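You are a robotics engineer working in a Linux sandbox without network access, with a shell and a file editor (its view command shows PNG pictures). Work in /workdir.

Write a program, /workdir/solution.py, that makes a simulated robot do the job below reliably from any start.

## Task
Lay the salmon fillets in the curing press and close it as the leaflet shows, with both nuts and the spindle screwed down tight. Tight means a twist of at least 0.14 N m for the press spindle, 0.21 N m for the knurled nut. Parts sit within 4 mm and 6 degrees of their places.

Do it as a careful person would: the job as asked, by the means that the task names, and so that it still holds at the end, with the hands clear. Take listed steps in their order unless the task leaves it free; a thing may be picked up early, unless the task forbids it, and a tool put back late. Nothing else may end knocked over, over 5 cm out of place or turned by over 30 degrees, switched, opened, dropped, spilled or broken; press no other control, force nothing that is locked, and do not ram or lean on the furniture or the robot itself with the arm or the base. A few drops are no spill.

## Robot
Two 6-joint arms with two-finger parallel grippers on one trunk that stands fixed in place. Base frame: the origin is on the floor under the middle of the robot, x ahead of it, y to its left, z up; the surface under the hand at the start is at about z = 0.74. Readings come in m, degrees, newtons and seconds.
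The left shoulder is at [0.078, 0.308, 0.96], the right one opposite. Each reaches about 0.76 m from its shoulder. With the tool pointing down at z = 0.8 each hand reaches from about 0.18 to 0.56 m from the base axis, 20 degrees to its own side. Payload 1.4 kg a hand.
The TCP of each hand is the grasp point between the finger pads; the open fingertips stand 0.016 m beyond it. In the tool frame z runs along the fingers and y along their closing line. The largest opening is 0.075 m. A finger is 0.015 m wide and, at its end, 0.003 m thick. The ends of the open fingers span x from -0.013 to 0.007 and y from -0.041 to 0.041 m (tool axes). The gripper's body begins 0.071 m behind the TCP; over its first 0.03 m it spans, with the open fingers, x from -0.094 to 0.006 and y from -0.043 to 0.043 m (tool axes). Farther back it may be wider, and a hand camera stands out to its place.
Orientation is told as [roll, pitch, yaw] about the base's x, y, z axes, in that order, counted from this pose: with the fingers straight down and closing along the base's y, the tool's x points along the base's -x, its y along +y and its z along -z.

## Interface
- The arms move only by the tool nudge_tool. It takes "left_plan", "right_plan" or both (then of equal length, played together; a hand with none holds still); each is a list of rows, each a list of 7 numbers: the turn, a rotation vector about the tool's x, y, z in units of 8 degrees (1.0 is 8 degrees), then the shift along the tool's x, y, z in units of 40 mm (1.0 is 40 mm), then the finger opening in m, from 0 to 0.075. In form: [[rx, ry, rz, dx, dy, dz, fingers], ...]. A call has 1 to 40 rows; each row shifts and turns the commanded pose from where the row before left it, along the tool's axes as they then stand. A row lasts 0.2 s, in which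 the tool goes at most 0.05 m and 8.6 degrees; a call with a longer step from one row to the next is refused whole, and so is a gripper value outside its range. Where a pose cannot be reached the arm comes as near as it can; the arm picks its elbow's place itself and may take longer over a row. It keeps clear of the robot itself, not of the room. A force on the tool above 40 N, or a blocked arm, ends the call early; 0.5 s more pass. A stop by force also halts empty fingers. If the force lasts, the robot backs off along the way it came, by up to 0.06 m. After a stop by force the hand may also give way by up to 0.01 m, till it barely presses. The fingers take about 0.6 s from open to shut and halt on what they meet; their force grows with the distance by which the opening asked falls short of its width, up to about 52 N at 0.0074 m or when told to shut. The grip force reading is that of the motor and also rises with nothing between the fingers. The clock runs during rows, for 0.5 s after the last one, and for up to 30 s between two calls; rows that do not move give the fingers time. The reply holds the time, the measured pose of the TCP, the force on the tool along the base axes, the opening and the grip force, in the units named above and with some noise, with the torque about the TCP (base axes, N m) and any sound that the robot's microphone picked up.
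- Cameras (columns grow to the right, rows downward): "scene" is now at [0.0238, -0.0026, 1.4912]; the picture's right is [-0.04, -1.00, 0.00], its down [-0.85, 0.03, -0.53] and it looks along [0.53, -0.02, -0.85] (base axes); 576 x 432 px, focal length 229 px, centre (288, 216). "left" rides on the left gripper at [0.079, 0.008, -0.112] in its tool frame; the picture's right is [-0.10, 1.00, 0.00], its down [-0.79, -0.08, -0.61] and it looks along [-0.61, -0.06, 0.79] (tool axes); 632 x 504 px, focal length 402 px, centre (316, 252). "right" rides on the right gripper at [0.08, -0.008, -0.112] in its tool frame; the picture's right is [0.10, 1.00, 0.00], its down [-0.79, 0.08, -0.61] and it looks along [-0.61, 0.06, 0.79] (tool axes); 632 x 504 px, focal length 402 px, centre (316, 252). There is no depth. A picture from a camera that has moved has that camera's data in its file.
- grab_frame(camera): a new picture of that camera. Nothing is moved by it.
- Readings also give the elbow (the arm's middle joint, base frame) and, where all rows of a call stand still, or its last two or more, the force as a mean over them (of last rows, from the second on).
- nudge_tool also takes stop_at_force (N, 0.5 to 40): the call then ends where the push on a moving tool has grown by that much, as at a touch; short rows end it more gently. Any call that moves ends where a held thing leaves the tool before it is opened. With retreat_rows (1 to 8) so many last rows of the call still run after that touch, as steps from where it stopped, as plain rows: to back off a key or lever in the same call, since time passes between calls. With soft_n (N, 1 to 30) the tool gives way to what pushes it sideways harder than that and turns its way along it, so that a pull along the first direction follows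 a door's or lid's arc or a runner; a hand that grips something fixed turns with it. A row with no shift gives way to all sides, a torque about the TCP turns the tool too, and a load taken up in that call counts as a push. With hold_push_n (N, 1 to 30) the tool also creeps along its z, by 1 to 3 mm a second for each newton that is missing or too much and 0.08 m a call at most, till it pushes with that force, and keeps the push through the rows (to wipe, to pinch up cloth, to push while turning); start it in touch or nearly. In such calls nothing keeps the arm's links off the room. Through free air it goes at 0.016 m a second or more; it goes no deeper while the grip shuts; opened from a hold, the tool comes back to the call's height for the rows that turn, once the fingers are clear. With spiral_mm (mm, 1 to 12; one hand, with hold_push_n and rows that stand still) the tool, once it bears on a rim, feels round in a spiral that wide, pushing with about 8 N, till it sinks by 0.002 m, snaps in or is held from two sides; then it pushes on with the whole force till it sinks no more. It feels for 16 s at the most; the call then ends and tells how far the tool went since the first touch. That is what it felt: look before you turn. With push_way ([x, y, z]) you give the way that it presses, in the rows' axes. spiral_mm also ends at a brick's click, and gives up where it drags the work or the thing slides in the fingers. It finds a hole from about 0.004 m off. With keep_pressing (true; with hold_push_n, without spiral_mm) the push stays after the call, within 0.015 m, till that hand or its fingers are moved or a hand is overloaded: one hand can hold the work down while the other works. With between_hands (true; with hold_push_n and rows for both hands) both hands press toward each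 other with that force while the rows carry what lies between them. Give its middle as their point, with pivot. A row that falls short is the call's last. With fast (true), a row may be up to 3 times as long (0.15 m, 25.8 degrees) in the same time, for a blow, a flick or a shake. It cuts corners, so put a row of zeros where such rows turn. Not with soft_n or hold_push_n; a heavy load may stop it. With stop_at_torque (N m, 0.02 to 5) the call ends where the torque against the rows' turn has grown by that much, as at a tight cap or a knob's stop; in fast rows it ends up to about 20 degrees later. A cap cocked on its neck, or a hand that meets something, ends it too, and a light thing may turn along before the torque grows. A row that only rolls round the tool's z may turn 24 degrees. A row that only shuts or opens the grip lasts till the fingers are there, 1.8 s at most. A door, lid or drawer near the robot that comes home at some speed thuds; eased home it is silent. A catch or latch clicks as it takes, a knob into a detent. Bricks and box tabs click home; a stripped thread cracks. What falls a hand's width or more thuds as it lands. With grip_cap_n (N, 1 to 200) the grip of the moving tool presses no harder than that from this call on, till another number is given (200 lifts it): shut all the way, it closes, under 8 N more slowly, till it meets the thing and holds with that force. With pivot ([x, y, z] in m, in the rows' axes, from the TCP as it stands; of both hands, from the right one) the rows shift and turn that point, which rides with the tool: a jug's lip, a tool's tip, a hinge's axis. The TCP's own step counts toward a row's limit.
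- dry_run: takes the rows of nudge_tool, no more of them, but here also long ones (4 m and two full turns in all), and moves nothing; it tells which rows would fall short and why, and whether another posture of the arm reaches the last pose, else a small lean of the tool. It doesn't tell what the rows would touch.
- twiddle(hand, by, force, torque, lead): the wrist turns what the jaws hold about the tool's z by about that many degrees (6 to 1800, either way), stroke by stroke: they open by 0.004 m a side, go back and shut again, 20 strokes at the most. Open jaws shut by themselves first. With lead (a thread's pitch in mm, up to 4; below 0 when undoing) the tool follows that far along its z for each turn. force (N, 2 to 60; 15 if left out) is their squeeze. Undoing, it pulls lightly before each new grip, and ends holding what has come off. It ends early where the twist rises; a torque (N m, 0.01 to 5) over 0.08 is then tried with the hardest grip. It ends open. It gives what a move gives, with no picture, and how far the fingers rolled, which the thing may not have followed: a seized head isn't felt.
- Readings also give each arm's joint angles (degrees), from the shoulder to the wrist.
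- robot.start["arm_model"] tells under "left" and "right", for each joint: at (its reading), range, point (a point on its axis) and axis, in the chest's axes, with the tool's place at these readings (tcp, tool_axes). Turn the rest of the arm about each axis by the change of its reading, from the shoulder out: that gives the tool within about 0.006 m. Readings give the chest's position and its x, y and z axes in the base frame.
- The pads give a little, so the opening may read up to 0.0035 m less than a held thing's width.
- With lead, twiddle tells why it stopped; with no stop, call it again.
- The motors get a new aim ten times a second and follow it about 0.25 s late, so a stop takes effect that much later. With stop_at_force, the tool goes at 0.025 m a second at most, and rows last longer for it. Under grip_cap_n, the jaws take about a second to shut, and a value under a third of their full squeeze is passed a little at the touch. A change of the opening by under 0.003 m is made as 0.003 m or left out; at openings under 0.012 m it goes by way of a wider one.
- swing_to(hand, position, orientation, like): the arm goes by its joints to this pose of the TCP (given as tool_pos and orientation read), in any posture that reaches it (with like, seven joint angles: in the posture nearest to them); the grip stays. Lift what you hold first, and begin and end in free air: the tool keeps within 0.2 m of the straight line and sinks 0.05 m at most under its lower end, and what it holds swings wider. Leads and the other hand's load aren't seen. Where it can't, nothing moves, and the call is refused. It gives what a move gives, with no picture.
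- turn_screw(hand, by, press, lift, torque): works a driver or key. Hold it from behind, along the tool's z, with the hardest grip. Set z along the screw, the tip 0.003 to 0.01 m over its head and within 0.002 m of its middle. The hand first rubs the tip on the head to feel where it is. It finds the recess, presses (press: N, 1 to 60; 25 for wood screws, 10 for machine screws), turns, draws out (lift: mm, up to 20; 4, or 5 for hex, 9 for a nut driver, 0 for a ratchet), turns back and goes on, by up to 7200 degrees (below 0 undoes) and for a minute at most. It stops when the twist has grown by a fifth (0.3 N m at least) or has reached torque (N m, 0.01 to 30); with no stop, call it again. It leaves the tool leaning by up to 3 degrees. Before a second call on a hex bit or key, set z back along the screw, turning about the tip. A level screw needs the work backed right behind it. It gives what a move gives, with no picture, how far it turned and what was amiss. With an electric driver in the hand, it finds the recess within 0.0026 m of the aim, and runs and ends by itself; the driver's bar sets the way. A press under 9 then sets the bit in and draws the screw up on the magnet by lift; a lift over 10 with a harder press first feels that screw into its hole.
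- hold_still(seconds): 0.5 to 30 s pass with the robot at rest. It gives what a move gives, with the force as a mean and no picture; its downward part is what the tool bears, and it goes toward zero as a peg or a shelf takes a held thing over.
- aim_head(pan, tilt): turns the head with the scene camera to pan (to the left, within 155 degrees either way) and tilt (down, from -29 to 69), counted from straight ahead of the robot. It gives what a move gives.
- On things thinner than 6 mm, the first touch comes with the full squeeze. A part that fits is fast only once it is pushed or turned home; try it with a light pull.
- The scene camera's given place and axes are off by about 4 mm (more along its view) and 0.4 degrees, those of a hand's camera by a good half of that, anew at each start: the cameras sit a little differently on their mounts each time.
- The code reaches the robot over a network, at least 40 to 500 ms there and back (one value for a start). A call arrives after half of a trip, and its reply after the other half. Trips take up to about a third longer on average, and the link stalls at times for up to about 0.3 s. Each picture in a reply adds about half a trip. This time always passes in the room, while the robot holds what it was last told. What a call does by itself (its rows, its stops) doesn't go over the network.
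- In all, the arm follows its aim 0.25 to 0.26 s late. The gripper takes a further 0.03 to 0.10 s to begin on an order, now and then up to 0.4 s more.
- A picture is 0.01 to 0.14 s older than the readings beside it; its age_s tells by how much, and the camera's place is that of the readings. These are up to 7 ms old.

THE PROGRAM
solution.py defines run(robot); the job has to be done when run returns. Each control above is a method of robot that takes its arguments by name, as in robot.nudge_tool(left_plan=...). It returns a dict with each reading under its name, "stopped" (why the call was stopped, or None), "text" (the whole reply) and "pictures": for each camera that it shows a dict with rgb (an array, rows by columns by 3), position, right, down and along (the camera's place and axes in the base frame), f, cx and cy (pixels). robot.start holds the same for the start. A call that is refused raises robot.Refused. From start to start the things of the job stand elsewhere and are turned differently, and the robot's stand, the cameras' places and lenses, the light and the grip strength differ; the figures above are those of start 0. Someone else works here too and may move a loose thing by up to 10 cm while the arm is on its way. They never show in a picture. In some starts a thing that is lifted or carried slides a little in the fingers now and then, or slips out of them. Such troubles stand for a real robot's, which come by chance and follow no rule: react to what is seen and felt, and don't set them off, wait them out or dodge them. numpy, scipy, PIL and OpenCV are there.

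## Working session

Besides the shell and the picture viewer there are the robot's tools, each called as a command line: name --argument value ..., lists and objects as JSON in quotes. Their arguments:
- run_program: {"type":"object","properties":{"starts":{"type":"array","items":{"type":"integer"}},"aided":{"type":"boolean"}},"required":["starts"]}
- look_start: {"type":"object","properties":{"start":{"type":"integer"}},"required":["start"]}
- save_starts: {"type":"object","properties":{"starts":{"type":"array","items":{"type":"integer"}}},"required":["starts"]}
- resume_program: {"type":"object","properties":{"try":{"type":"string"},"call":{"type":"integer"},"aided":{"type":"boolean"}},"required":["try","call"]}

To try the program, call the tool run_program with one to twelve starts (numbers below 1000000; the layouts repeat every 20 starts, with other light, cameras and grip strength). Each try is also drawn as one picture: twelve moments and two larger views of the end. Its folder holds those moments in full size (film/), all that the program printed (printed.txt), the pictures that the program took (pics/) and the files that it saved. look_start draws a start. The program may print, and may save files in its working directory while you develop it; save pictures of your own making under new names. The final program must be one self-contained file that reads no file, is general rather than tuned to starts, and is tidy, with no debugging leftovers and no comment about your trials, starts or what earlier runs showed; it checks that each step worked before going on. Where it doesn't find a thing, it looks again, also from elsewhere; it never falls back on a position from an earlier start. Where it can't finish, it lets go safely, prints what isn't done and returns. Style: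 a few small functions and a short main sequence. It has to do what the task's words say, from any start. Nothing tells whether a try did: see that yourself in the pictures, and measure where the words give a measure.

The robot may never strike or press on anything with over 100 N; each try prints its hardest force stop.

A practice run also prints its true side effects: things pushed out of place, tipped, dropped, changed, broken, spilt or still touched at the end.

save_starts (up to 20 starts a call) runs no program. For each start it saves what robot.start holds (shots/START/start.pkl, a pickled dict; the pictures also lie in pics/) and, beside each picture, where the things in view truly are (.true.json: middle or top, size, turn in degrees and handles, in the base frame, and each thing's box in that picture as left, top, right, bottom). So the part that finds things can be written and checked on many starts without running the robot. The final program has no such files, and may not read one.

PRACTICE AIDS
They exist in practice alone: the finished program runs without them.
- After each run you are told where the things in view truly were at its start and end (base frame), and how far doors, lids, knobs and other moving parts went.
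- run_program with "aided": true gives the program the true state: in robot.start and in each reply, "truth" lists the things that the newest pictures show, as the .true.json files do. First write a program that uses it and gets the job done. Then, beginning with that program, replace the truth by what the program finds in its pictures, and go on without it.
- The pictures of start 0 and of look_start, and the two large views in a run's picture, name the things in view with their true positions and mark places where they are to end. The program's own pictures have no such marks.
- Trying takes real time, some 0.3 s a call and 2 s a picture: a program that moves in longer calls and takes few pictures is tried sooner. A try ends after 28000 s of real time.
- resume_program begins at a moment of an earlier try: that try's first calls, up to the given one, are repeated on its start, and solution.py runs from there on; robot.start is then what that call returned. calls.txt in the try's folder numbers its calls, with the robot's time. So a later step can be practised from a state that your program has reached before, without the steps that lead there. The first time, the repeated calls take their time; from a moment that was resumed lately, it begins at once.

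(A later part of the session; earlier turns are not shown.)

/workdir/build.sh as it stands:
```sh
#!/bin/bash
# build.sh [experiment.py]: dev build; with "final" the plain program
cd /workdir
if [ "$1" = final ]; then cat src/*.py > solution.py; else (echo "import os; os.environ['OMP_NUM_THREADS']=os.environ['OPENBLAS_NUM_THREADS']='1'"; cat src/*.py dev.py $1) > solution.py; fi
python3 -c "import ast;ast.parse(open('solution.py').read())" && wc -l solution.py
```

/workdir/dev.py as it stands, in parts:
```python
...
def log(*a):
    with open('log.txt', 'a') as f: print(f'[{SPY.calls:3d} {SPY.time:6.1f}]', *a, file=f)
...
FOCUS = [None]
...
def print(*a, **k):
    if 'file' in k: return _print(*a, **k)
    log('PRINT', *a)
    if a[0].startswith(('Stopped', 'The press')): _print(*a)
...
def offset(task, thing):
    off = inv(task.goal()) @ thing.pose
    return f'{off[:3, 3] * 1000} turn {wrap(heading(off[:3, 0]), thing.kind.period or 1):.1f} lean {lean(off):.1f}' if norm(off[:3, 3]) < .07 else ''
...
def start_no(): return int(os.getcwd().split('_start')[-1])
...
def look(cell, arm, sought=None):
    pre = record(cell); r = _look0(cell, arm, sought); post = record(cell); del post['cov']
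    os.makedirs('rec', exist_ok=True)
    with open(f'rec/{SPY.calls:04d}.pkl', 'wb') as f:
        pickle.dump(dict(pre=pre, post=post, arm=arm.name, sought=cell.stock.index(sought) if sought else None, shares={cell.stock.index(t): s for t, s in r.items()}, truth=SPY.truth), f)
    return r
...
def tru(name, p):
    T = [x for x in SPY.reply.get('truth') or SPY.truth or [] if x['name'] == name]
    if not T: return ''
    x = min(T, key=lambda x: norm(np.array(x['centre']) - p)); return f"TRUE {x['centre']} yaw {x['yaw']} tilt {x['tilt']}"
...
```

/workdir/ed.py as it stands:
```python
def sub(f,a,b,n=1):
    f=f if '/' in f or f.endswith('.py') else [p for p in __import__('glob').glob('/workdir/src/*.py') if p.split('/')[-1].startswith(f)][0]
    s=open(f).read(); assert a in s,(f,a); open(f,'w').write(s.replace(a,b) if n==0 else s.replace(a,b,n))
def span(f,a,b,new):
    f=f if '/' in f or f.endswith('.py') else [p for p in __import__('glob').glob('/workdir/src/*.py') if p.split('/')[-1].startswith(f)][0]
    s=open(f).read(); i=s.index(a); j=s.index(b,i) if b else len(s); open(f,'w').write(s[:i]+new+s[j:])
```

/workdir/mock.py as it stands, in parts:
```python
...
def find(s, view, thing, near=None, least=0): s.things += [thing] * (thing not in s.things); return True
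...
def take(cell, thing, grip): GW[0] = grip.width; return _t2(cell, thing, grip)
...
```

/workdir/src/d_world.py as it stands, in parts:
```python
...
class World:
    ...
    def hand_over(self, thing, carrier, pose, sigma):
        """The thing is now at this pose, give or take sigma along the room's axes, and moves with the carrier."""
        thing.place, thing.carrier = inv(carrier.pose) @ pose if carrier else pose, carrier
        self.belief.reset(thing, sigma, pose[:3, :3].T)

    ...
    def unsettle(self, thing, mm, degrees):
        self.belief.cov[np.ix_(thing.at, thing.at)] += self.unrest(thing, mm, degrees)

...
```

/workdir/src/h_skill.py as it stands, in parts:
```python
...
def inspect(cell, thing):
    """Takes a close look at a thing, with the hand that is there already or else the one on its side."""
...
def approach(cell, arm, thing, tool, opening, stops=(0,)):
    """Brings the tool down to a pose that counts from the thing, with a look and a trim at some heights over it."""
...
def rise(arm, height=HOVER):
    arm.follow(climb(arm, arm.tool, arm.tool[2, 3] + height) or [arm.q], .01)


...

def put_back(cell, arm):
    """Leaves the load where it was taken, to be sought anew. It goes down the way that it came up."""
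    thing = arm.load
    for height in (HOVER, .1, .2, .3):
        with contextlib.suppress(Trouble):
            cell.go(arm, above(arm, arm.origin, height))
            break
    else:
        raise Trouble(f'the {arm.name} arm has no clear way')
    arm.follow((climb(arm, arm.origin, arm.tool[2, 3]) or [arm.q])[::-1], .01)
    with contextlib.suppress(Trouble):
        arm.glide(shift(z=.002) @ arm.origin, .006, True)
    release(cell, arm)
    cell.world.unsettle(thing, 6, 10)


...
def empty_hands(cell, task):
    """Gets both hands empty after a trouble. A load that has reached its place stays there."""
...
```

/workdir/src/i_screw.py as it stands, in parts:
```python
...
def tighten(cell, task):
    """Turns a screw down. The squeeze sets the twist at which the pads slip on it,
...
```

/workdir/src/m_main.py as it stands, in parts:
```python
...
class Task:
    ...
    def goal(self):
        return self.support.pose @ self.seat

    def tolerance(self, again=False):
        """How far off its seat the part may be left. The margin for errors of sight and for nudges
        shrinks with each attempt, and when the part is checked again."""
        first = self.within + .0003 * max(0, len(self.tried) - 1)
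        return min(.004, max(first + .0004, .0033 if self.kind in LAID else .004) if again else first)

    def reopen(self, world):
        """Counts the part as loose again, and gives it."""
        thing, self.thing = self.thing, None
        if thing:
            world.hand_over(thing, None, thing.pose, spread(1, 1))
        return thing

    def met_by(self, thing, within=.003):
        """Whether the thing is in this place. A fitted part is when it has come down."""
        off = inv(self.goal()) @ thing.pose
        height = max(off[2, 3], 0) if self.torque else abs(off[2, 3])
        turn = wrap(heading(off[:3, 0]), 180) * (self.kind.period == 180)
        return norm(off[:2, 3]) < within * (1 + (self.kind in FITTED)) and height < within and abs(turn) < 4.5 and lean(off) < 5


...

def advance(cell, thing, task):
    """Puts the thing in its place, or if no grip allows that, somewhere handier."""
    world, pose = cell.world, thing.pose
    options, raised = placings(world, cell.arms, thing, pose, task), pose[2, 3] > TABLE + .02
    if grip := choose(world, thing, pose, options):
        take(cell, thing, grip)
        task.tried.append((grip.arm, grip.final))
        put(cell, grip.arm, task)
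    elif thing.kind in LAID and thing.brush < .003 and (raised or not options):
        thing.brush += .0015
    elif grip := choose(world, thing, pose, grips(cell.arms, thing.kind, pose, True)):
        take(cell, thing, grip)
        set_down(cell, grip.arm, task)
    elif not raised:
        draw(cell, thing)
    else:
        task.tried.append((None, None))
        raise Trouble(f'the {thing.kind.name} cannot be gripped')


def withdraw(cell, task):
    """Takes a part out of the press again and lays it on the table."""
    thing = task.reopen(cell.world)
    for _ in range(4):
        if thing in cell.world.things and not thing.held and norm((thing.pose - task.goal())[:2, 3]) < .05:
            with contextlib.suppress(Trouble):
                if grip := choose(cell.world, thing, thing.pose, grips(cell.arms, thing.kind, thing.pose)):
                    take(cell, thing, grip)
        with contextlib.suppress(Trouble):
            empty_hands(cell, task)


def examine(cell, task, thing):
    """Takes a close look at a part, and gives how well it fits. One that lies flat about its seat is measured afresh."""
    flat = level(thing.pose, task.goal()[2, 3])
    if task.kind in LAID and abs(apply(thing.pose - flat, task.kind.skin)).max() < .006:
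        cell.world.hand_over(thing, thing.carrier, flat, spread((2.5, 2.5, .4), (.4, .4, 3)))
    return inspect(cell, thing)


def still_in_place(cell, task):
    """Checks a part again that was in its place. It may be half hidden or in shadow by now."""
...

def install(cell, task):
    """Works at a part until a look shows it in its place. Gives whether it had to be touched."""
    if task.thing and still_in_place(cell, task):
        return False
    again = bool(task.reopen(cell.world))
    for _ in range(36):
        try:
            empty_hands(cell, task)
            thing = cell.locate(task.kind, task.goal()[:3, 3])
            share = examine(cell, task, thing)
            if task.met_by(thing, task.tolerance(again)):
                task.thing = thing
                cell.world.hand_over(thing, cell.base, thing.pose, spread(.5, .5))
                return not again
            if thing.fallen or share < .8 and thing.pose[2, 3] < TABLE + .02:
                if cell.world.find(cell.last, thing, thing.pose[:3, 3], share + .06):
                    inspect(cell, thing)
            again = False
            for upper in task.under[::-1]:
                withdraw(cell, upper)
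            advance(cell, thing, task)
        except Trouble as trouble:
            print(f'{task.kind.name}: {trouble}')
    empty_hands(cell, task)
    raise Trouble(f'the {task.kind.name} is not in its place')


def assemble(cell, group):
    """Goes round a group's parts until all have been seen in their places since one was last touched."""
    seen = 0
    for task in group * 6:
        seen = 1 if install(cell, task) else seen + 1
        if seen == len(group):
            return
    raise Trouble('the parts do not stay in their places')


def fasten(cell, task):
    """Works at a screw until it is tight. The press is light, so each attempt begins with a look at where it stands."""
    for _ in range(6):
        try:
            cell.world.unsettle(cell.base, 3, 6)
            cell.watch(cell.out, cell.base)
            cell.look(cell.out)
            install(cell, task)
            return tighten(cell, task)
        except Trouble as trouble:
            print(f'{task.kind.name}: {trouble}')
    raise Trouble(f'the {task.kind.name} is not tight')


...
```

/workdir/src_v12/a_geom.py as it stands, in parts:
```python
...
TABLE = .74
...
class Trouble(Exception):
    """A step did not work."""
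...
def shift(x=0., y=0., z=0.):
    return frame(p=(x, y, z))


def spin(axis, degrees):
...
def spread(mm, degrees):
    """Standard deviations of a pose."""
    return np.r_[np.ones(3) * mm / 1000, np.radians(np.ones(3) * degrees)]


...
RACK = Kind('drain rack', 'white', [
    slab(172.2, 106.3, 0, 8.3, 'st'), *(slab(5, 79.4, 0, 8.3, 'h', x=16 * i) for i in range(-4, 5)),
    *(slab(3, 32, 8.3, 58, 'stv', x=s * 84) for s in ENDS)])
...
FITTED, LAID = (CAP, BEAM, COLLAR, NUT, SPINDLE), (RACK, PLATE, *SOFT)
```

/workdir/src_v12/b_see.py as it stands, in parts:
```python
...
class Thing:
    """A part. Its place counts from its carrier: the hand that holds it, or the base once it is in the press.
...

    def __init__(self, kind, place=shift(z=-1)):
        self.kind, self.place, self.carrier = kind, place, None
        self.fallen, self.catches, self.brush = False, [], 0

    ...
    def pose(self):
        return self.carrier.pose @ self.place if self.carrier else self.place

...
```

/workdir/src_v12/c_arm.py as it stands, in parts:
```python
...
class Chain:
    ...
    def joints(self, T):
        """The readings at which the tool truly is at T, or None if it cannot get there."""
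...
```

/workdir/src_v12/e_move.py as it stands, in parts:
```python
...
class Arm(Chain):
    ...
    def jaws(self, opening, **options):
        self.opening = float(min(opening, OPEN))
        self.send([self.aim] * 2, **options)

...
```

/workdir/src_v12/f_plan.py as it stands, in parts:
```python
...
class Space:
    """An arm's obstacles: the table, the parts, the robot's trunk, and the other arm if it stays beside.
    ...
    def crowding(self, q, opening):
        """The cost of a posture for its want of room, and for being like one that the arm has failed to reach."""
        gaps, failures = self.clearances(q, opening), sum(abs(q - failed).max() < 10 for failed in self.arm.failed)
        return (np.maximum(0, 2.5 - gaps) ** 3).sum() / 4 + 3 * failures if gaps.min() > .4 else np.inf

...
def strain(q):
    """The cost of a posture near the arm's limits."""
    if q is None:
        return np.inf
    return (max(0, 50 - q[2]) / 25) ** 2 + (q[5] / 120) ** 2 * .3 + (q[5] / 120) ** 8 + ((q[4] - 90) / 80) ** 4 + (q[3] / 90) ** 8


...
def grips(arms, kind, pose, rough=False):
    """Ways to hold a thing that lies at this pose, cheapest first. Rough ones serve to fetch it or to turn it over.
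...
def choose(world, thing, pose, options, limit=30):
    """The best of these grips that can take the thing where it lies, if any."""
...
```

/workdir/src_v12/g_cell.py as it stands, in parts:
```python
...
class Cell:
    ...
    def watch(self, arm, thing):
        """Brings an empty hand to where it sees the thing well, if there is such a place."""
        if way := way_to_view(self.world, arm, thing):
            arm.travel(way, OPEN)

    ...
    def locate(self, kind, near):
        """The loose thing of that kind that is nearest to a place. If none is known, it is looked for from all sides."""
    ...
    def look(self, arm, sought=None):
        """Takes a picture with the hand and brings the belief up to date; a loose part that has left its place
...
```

```bash
cd /workdir && cat > p1.py <<'EOF'
from ed import *
sub('b_','''place=shift(z=-1)):
        self.kind, self.place, self.carrier = kind, place, None''','''place=shift(z=-1), carrier=None):
        self.kind, self.place, self.carrier = kind, place, carrier''')
sub('h_','''def put_back(cell, arm):''','''def centre(cell, task):
    """Shifts a laden part toward its seat: the fingers close, without a squeeze, on where one of its sites belongs."""
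    thing, seat, options = task.thing, Thing(task.kind, task.seat, task.support), []
    off = inv(seat.pose) @ thing.pose
    off = off @ spin('z', 180 * (off[0, 0] < 0))
    for grip, turn in itertools.product(grips(cell.arms, thing.kind, seat.pose), (0, 180)):
        site, tool = spin('z', turn) @ grip.site, spin('z', turn) @ grip.tool
        miss, q = abs((inv(site) @ off @ site)[1, 3]), grip.arm.joints(seat.pose @ tool)
        opening = grip.width + 2 * miss + .007
        if miss > .0012 and strain(q) < 3:
            cost = grip.cost + strain(q) + Space(cell.world, grip.arm, thing, thing.pose).crowding(q, opening) - 2000 * miss
            options += [grip._replace(cost=cost, tool=tool, opening=opening)] * (cost < np.inf)
    if not options:
        raise Trouble(f'the {thing.kind.name} cannot be shifted')
    grip = min(options, key=lambda grip: grip.cost)
    approach(cell, grip.arm, seat, grip.tool, grip.opening, (grip.depth + .005, 0))
    for gap in (.0005, .0045):
        grip.arm.jaws(grip.width + gap)
    rise(grip.arm)


def put_back(cell, arm):''')
sub('m_',"max(first + .0004, .0033 if self.kind in LAID else .004) if again","max(first + .0006, .0033 * (not self.under) if self.kind in LAID else .004) if again")
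span('m_','def withdraw','def examine','''def withdraw(cell, task):
    """Takes a part out of the press again and lays it on the table."""
    thing = task.reopen(cell.world)
    for brush in (0, .0015, .003, .003):
        if thing in cell.world.things and not thing.held and norm((thing.pose - task.goal())[:2, 3]) < .05:
            thing.brush = brush
            with contextlib.suppress(Trouble):
                if grip := choose(cell.world, thing, thing.pose, grips(cell.arms, thing.kind, thing.pose, brush > .002)):
                    take(cell, thing, grip)
        with contextlib.suppress(Trouble):
            empty_hands(cell, task)


''')
span('m_','def install','def fasten','''def install(cell, task):
    """Works at a part until a look shows it in its place. Gives whether it had to be touched."""
    if task.thing:
        if still_in_place(cell, task):
            return False
        for _ in range(3 * (task.kind is RACK)):
            task.tried.append((None, None))
            with reported(task):
                centre(cell, task)
            if still_in_place(cell, task):
                return True
    for upper in task.under[::-1]:
        withdraw(cell, upper)
    again = bool(task.reopen(cell.world))
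    for _ in range(36):
        with reported(task):
            empty_hands(cell, task)
            thing = cell.locate(task.kind, task.goal()[:3, 3])
            share = examine(cell, task, thing)
            if task.met_by(thing, task.tolerance(again)):
                task.thing = thing
                cell.world.hand_over(thing, cell.base, thing.pose, spread(.5, .5))
                return not again
            if thing.fallen or share < .8 and thing.pose[2, 3] < TABLE + .02:
                if cell.world.find(cell.last, thing, thing.pose[:3, 3], share + .06):
                    inspect(cell, thing)
            again = False
            advance(cell, thing, task)
    empty_hands(cell, task)
    raise Trouble(f'the {task.kind.name} is not in its place')


def assemble(cell, group):
    """Installs a group's parts in their order. Whenever one has been touched, the others are checked again."""
    touched = None
    for _ in range(6 * len(group)):
        if not (touched := next((task for task in group if task is not touched and install(cell, task)), None)):
            return
    raise Trouble('the parts do not stay in their places')


''')
sub('m_','''def advance(cell''','''@contextlib.contextmanager
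def reported(task):
    """An attempt at a task; a trouble ends it and is told."""
    try:
        yield
    except Trouble as trouble:
        print(f'{task.kind.name}: {trouble}')


def advance(cell''')
sub('m_','''        try:
            cell.world.unsettle(cell.base, 3, 6)''','''        with reported(task):
            cell.world.unsettle(cell.base, 3, 6)''')
sub('m_','''            return tighten(cell, task)
        except Trouble as trouble:
            print(f'{task.kind.name}: {trouble}')
''','''            return tighten(cell, task)
''')
EOF
python3 p1.py; cat x14.py; sed -n 1,40p mock.py | cut -c1-220
```

```text
def settle(cell, task, t):
    """until it lies normally with a placing grip"""
    w = cell.world; TASK[0] = task
    for i in range(14):
        try:
            empty_hands(cell, task)
            if t not in w.things:
                others = [o for o in w.of(t.kind) if not o.carrier]
                for o in others: w.hand_over(o, cell.base, o.pose, spread(1, 1))
                try: t = cell.locate(t.kind, t.pose[:3, 3])
                finally:
                    for o in others: w.lay(o, o.pose, 2, 2)
            share = inspect(cell, t)
            if t.fallen or share < .8:
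                if w.find(cell.last, t, t.pose[:3, 3], share + .06): log('REFOUND'); inspect(cell, t)
            if abs(lean(t.pose) - lean(t.kind.rests[0])) < 20 or lean(t.pose) < 20:
                if choose(w, t, t.pose, placings(w, cell.arms, t, t.pose, task)): log('RESULT ok', short(t), i, verr(cell, t)); return t
            if g := choose(w, t, t.pose, grips(cell.arms, t.kind, t.pose, True)): take(cell, t, g); set_down(cell, g.arm, task)
            else: draw(cell, t)
        except Trouble as e: print(f'{task.kind.name}: {e}')
    empty_hands(cell, task); log('RESULT FAIL', short(t))
def upset(cell, task, t, rest, nxt):
    global way_down, TILTS, grips
    gr = grips
    w = cell.world; wd, tl = way_down, TILTS; fake = types.SimpleNamespace(rests=(rest,), tumbles=(rest @ spin('y', 1),), box=t.kind.box, skin=t.kind.skin)
    def ok(tool, rest=rest):
        T = wd(types.SimpleNamespace(rests=(rest,), tumbles=(), box=t.kind.box, skin=t.kind.skin), rest, tool)[1]; h = hand_spheres(.03); return (apply(T @ tool, h[:, :3])[:, 2] - h[:, 3] - .6 * h[:, 4]).min() > -.002
    try:
        TILTS = tl + (-38, -42, -45, -50); opts = [g for g in grips(cell.arms, t.kind, t.pose, True) if ok(g.tool)]; TILTS = tl
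        if not (g := choose(w, t, t.pose, opts)): log('NO UPSET'); return False
        take(cell, t, g); way_down = lambda kind, pose, tool, *a: (1, *wd(fake, rest, tool)[1:])
        if nxt is not None: grips = lambda *a: [g for g in gr(*a) if ok(g.tool, nxt)]
        set_down(cell, g.arm, task); t.fallen = True; way_down = wd; grips = gr
        with contextlib.suppress(Trouble): inspect(cell, t)
        log('UPSET', short(t), verr(cell, t)); return True
    except Trouble as e: print(f'upset: {e}')
    finally: way_down, TILTS, grips = wd, tl, gr
_sv = Cell.survey
def survey(cell):
    _sv(cell); n = start_no(); w = cell.world
    if n >= 100: return
    gone = []; T = {k.kind: k for st in cell.layers for k in st}
    for kind, ks in ((SPINDLE, (0,)), (NUT, (0, 1)), (CAP, (0, 1)) if n % 3 else (COLLAR, (0,))):
        with contextlib.suppress(Trouble):
            t = settle(cell, T[kind], cell.locate(kind, np.array([.4, 0, 0])))
            if not t: continue
            old = dict(SIDE_SITES); SIDE_SITES[CAP] = old[CAP] + sites(37, 11, 25, [(-4, 0)], (0, 180), 1); SIDE_SITES[NUT] = old[NUT] + sites(30, 8, 22, [(-5, 0)], (0, 180), 1)
            for k in ks:
                if not upset(cell, T[kind], t, kind.tumbles[k], kind.tumbles[1] if k < ks[-1] else None): break
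            SIDE_SITES.update(old); empty_hands(cell, T[kind]); gone.append(t)
    for t in gone: w.forget(t)
    cell.search(cell.overview()); log('RESULT upsets done', [t in w.things for t in gone])
Cell.survey = survey
"""smoke test: solution.py (dev build) on an ideal robot with blind looks"""
import sys, os, pickle, copyreg, numpy as np
os.makedirs('/tmp/mock_start%s' % sys.argv[1], exist_ok=True)
src = open('/workdir/solution.py').read(); exec(compile(src, 'solution.py', 'exec'))
def kind_named(n): return KINDS[n]
import glob
REC = pickle.load(open(sorted(glob.glob('/workdir/runs/030_start%s/rec/*.pkl' % sys.argv[1]))[10], 'rb'))['post']; S0 = pickle.load(open('/workdir/shots/0/start.pkl', 'rb'))['pictures']
os.chdir('/tmp/mock_start%s' % sys.argv[1]); open('log.txt', 'w')
class Fake:
    Refused = KeyError
    def __init__(s):
        s.T = {n: hand_pose((.22, .48 * k, 1.03), 48 * k, 10) for n, k in (('left', 1), ('right', -1))}; s.w = dict(left=OPEN, right=OPEN); s.t = 0; s.start = s.reply()
    def reply(s):
        r = dict(time=s.t, stopped=None, text='', pictures={n: dict(S0[n], position=(s.T[n] @ MOUNTS[n])[:3, 3], right=(s.T[n] @ MOUNTS[n])[:3, 0], down=(s.T[n] @ MOUNTS[n])[:3, 1], along=(s.T[n] @ MOUNTS[n])[:3, 2]) for
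        r['pictures']['scene'] = S0['scene']
        for n, T in s.T.items():
            r.update({n + '_tool_pos': T[:3, 3], n + '_orientation': Rotation.from_matrix((T @ DOWNWARD)[:3, :3]).as_euler('xyz', degrees=True), n + '_width': s.w[n], n + '_force': [0, 0, 0], n + '_wrist_torque': [0, 0, 
        return r
    def nudge_tool(s, **k):
        for n in s.T:
            for row in k.get(n + '_plan', []):
                assert norm(row[:3]) * 8 < 8.6 and norm(row[3:6]) * .04 < .05 and 0 <= row[6] <= .075, row
                s.T[n] = s.T[n] @ twist(np.r_[np.array(row[3:6]) * .04, np.radians(np.array(row[:3]) * 8)]); s.t += .2
                s.w[n] = row[6] or GW[0]
        s.t += .6; return s.reply()
    def grab_frame(s, camera): return s.reply()
    def hold_still(s, seconds): return s.reply()
def survey(cell):
    for t, (p, _, known) in zip(cell.stock, REC['things']):
        if known: cell.world.lay(t, p, 1, 1); cell.world.things.append(t)
    cell.world.rim = REC['rim']
_survey = survey; Arm.PLAY = Arm.PLAY * 0
World.review = lambda s, view: {t: .9 for t in s.things}
def find(s, view, thing, near=None, least=0): s.things += [thing] * (thing not in s.things); return True
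World.find = find
GW = [.03]; _t2, _w2 = take, widest_sweep
def take(cell, thing, grip): GW[0] = grip.width; return _t2(cell, thing, grip)
def widest_sweep(*a): r = _w2(*a); GW[0] = r[0].width; return r
cv2.imwrite = lambda *a: 0
run(Fake())
```

```bash
cd /workdir && cat > p1.py <<'EOF'
from ed import *
sub('m_','''    for upper in task.under[::-1]:
        withdraw(cell, upper)
    again''','''        for upper in task.under[::-1]:
            withdraw(cell, upper)
    again''')
span('m_','def fasten','def run','''def fasten(cell, task):
    """Works at a screw until it is tight. The press is light, so each attempt begins with a look at where it stands."""
    for _ in range(6):
        install(cell, task)
        with reported(task):
            cell.world.unsettle(cell.base, 3, 6)
            cell.watch(cell.out, cell.base)
            cell.look(cell.out)
            return tighten(cell, task)
    raise Trouble(f'the {task.kind.name} is not tight')


''')
EOF
python3 p1.py; cat > x15.py <<'EOF'
_centre = centre
def centre(cell, task):
    log('CENTRE', offset(task, task.thing), tru('drain rack', task.goal()[:3, 3])); FOCUS[0] = task.thing
    _centre(cell, task); log('CENTRED', tru('drain rack', task.goal()[:3, 3]), tru('press base', task.goal()[:3, 3]))
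_assemble = assemble
def assemble(cell, group):
    _assemble(cell, group); n = start_no()
    if group[0].kind is RACK and n % 3 == 2:
        task = group[0]; seat = task.seat; task.seat = shift(.0045 * (1 if n % 2 else -1), .0035 * (n % 4 == 0)) @ seat; log('KICK')
        with reported(task): centre(cell, task)
        if n % 4 == 0:
            examine(cell, task, task.thing)
            with reported(task): centre(cell, task)
        task.seat = seat; _assemble(cell, group); log('KICK DONE')
EOF
./build.sh x15.py && time python3 mock.py 17; grep -E "PRINT|CENTRE|KICK|SWEEP|Error|error" /tmp/mock_start17/log.txt | cut -c1-170 | head -30
```

```text
2401 solution.py
ile "solution.py", line 2391, in centre
  File "solution.py", line 1841, in centre
TypeError: can't multiply sequence by non-int of type 'numpy.bool'

[172  220.0] KICK
[172  220.0] CENTRE [-4.5  0.   0. ] turn 0.0 lean 0.1 
TypeError: can't multiply sequence by non-int of type 'numpy.bool'
real	1m1.032s
user	1m0.112s
sys	0m0.122s
```

```bash
cd /workdir && cat > p1.py <<'EOF'
from ed import *
span('h_',"        if miss > .0012 and strain(q) < 3:","    if not options:","""        if miss > .0012 and strain(q) < 3 and (cost := Space(cell.world, grip.arm).crowding(q, opening)) < np.inf:
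            options.append(grip._replace(cost=grip.cost + cost + strain(q) - 2000 * miss, tool=tool, opening=opening))
""")
EOF
python3 p1.py; ./build.sh x15.py && (python3 mock.py 17 & python3 mock.py 8; wait); for s in 17 8; do grep -E "PRINT|CENTRE|KICK|SWEEP|Error|error" /tmp/mock_start$s/log.txt | cut -c1-170 | head -16; done
```

```text
2400 solution.py
le "solution.py", line 1663, in confirm
  File "solution.py", line 2367, in look
ValueError: <__main__.Thing object at 0x7f5898926d50> is not in list

[172  220.0] KICK
[172  220.0] CENTRE [-4.5  0.   0. ] turn 0.0 lean 0.1 
ValueError: <__main__.Thing object at 0x7f5898926d50> is not in list
[186  254.0] SWEEP right 20 -140 tilt 150.0
[754 1523.6] SWEEP left 0 -210 tilt 169.99999999999997Traceback (most recent call last):
  File "/workdir/mock.py", line 7, in <module>
    REC = pickle.load(open(sorted(glob.glob('/workdir/runs/030_start%s/rec/*.pkl' % sys.argv[1]))[10], 'rb'))['post']; S0 = pickle.load(open('/workdir/shots/0/start.pkl', 'rb'))['pictures']
                           ~~~~~~~~~~~~~~~~~~~~~~~~~~~~~~~~~~~~~~~~~~~~~~~~~~~~~~~~~~~~~~~~~~~~~~^^^^
IndexError: list index out of range
```

```bash
cd /workdir && sed -i 's/sought=cell.stock.index(sought) if sought else None/sought=cell.stock.index(sought) if sought in cell.stock else None/' dev.py; ls -d runs/030_*; ./build.sh x15.py && python3 mock.py 17; for s in 17; do grep -E "PRINT|CENTRE|KICK|SWEEP|Error|error" /tmp/mock_start$s/log.txt | cut -c1-170 | head -16; done
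```

```text
runs/030_start10
runs/030_start11
runs/030_start12
runs/030_start13
runs/030_start14
runs/030_start16
runs/030_start17
runs/030_start18
runs/030_start19
runs/030_start5
runs/030_start6
runs/030_start7
2400 solution.py
Stopped, as the knurled nut is not tight. Not done: knurled nut, knurled nut, press spindle
[172  220.0] KICK
[172  220.0] CENTRE [-4.5  0.   0. ] turn 0.0 lean 0.1 
[183  233.0] CENTRED  
[193  244.2] KICK DONE
[656  791.4] PRINT knurled nut: the knurled nut does not catch its thread
[785  911.8] PRINT knurled nut: the knurled nut does not catch its thread
[913 1032.8] PRINT knurled nut: the knurled nut does not catch its thread
[1041 1154.2] PRINT knurled nut: the knurled nut does not catch its thread
[1175 1286.6] PRINT knurled nut: the knurled nut does not catch its thread
[1303 1406.6] PRINT knurled nut: the knurled nut does not catch its thread
[1431 1527.4] PRINT knurled nut: the knurled nut does not catch its thread
[1559 1649.0] PRINT knurled nut: the knurled nut does not catch its thread
[1570 1667.8] SWEEP right 10 -150 tilt 30
[1768 2153.0] PRINT knurled nut: the knurled nut does not get tight
[1772 2159.2] SWEEP right 10 -150 tilt 30
[1971 2641.0] PRINT knurled nut: the knurled nut does not get tight
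```

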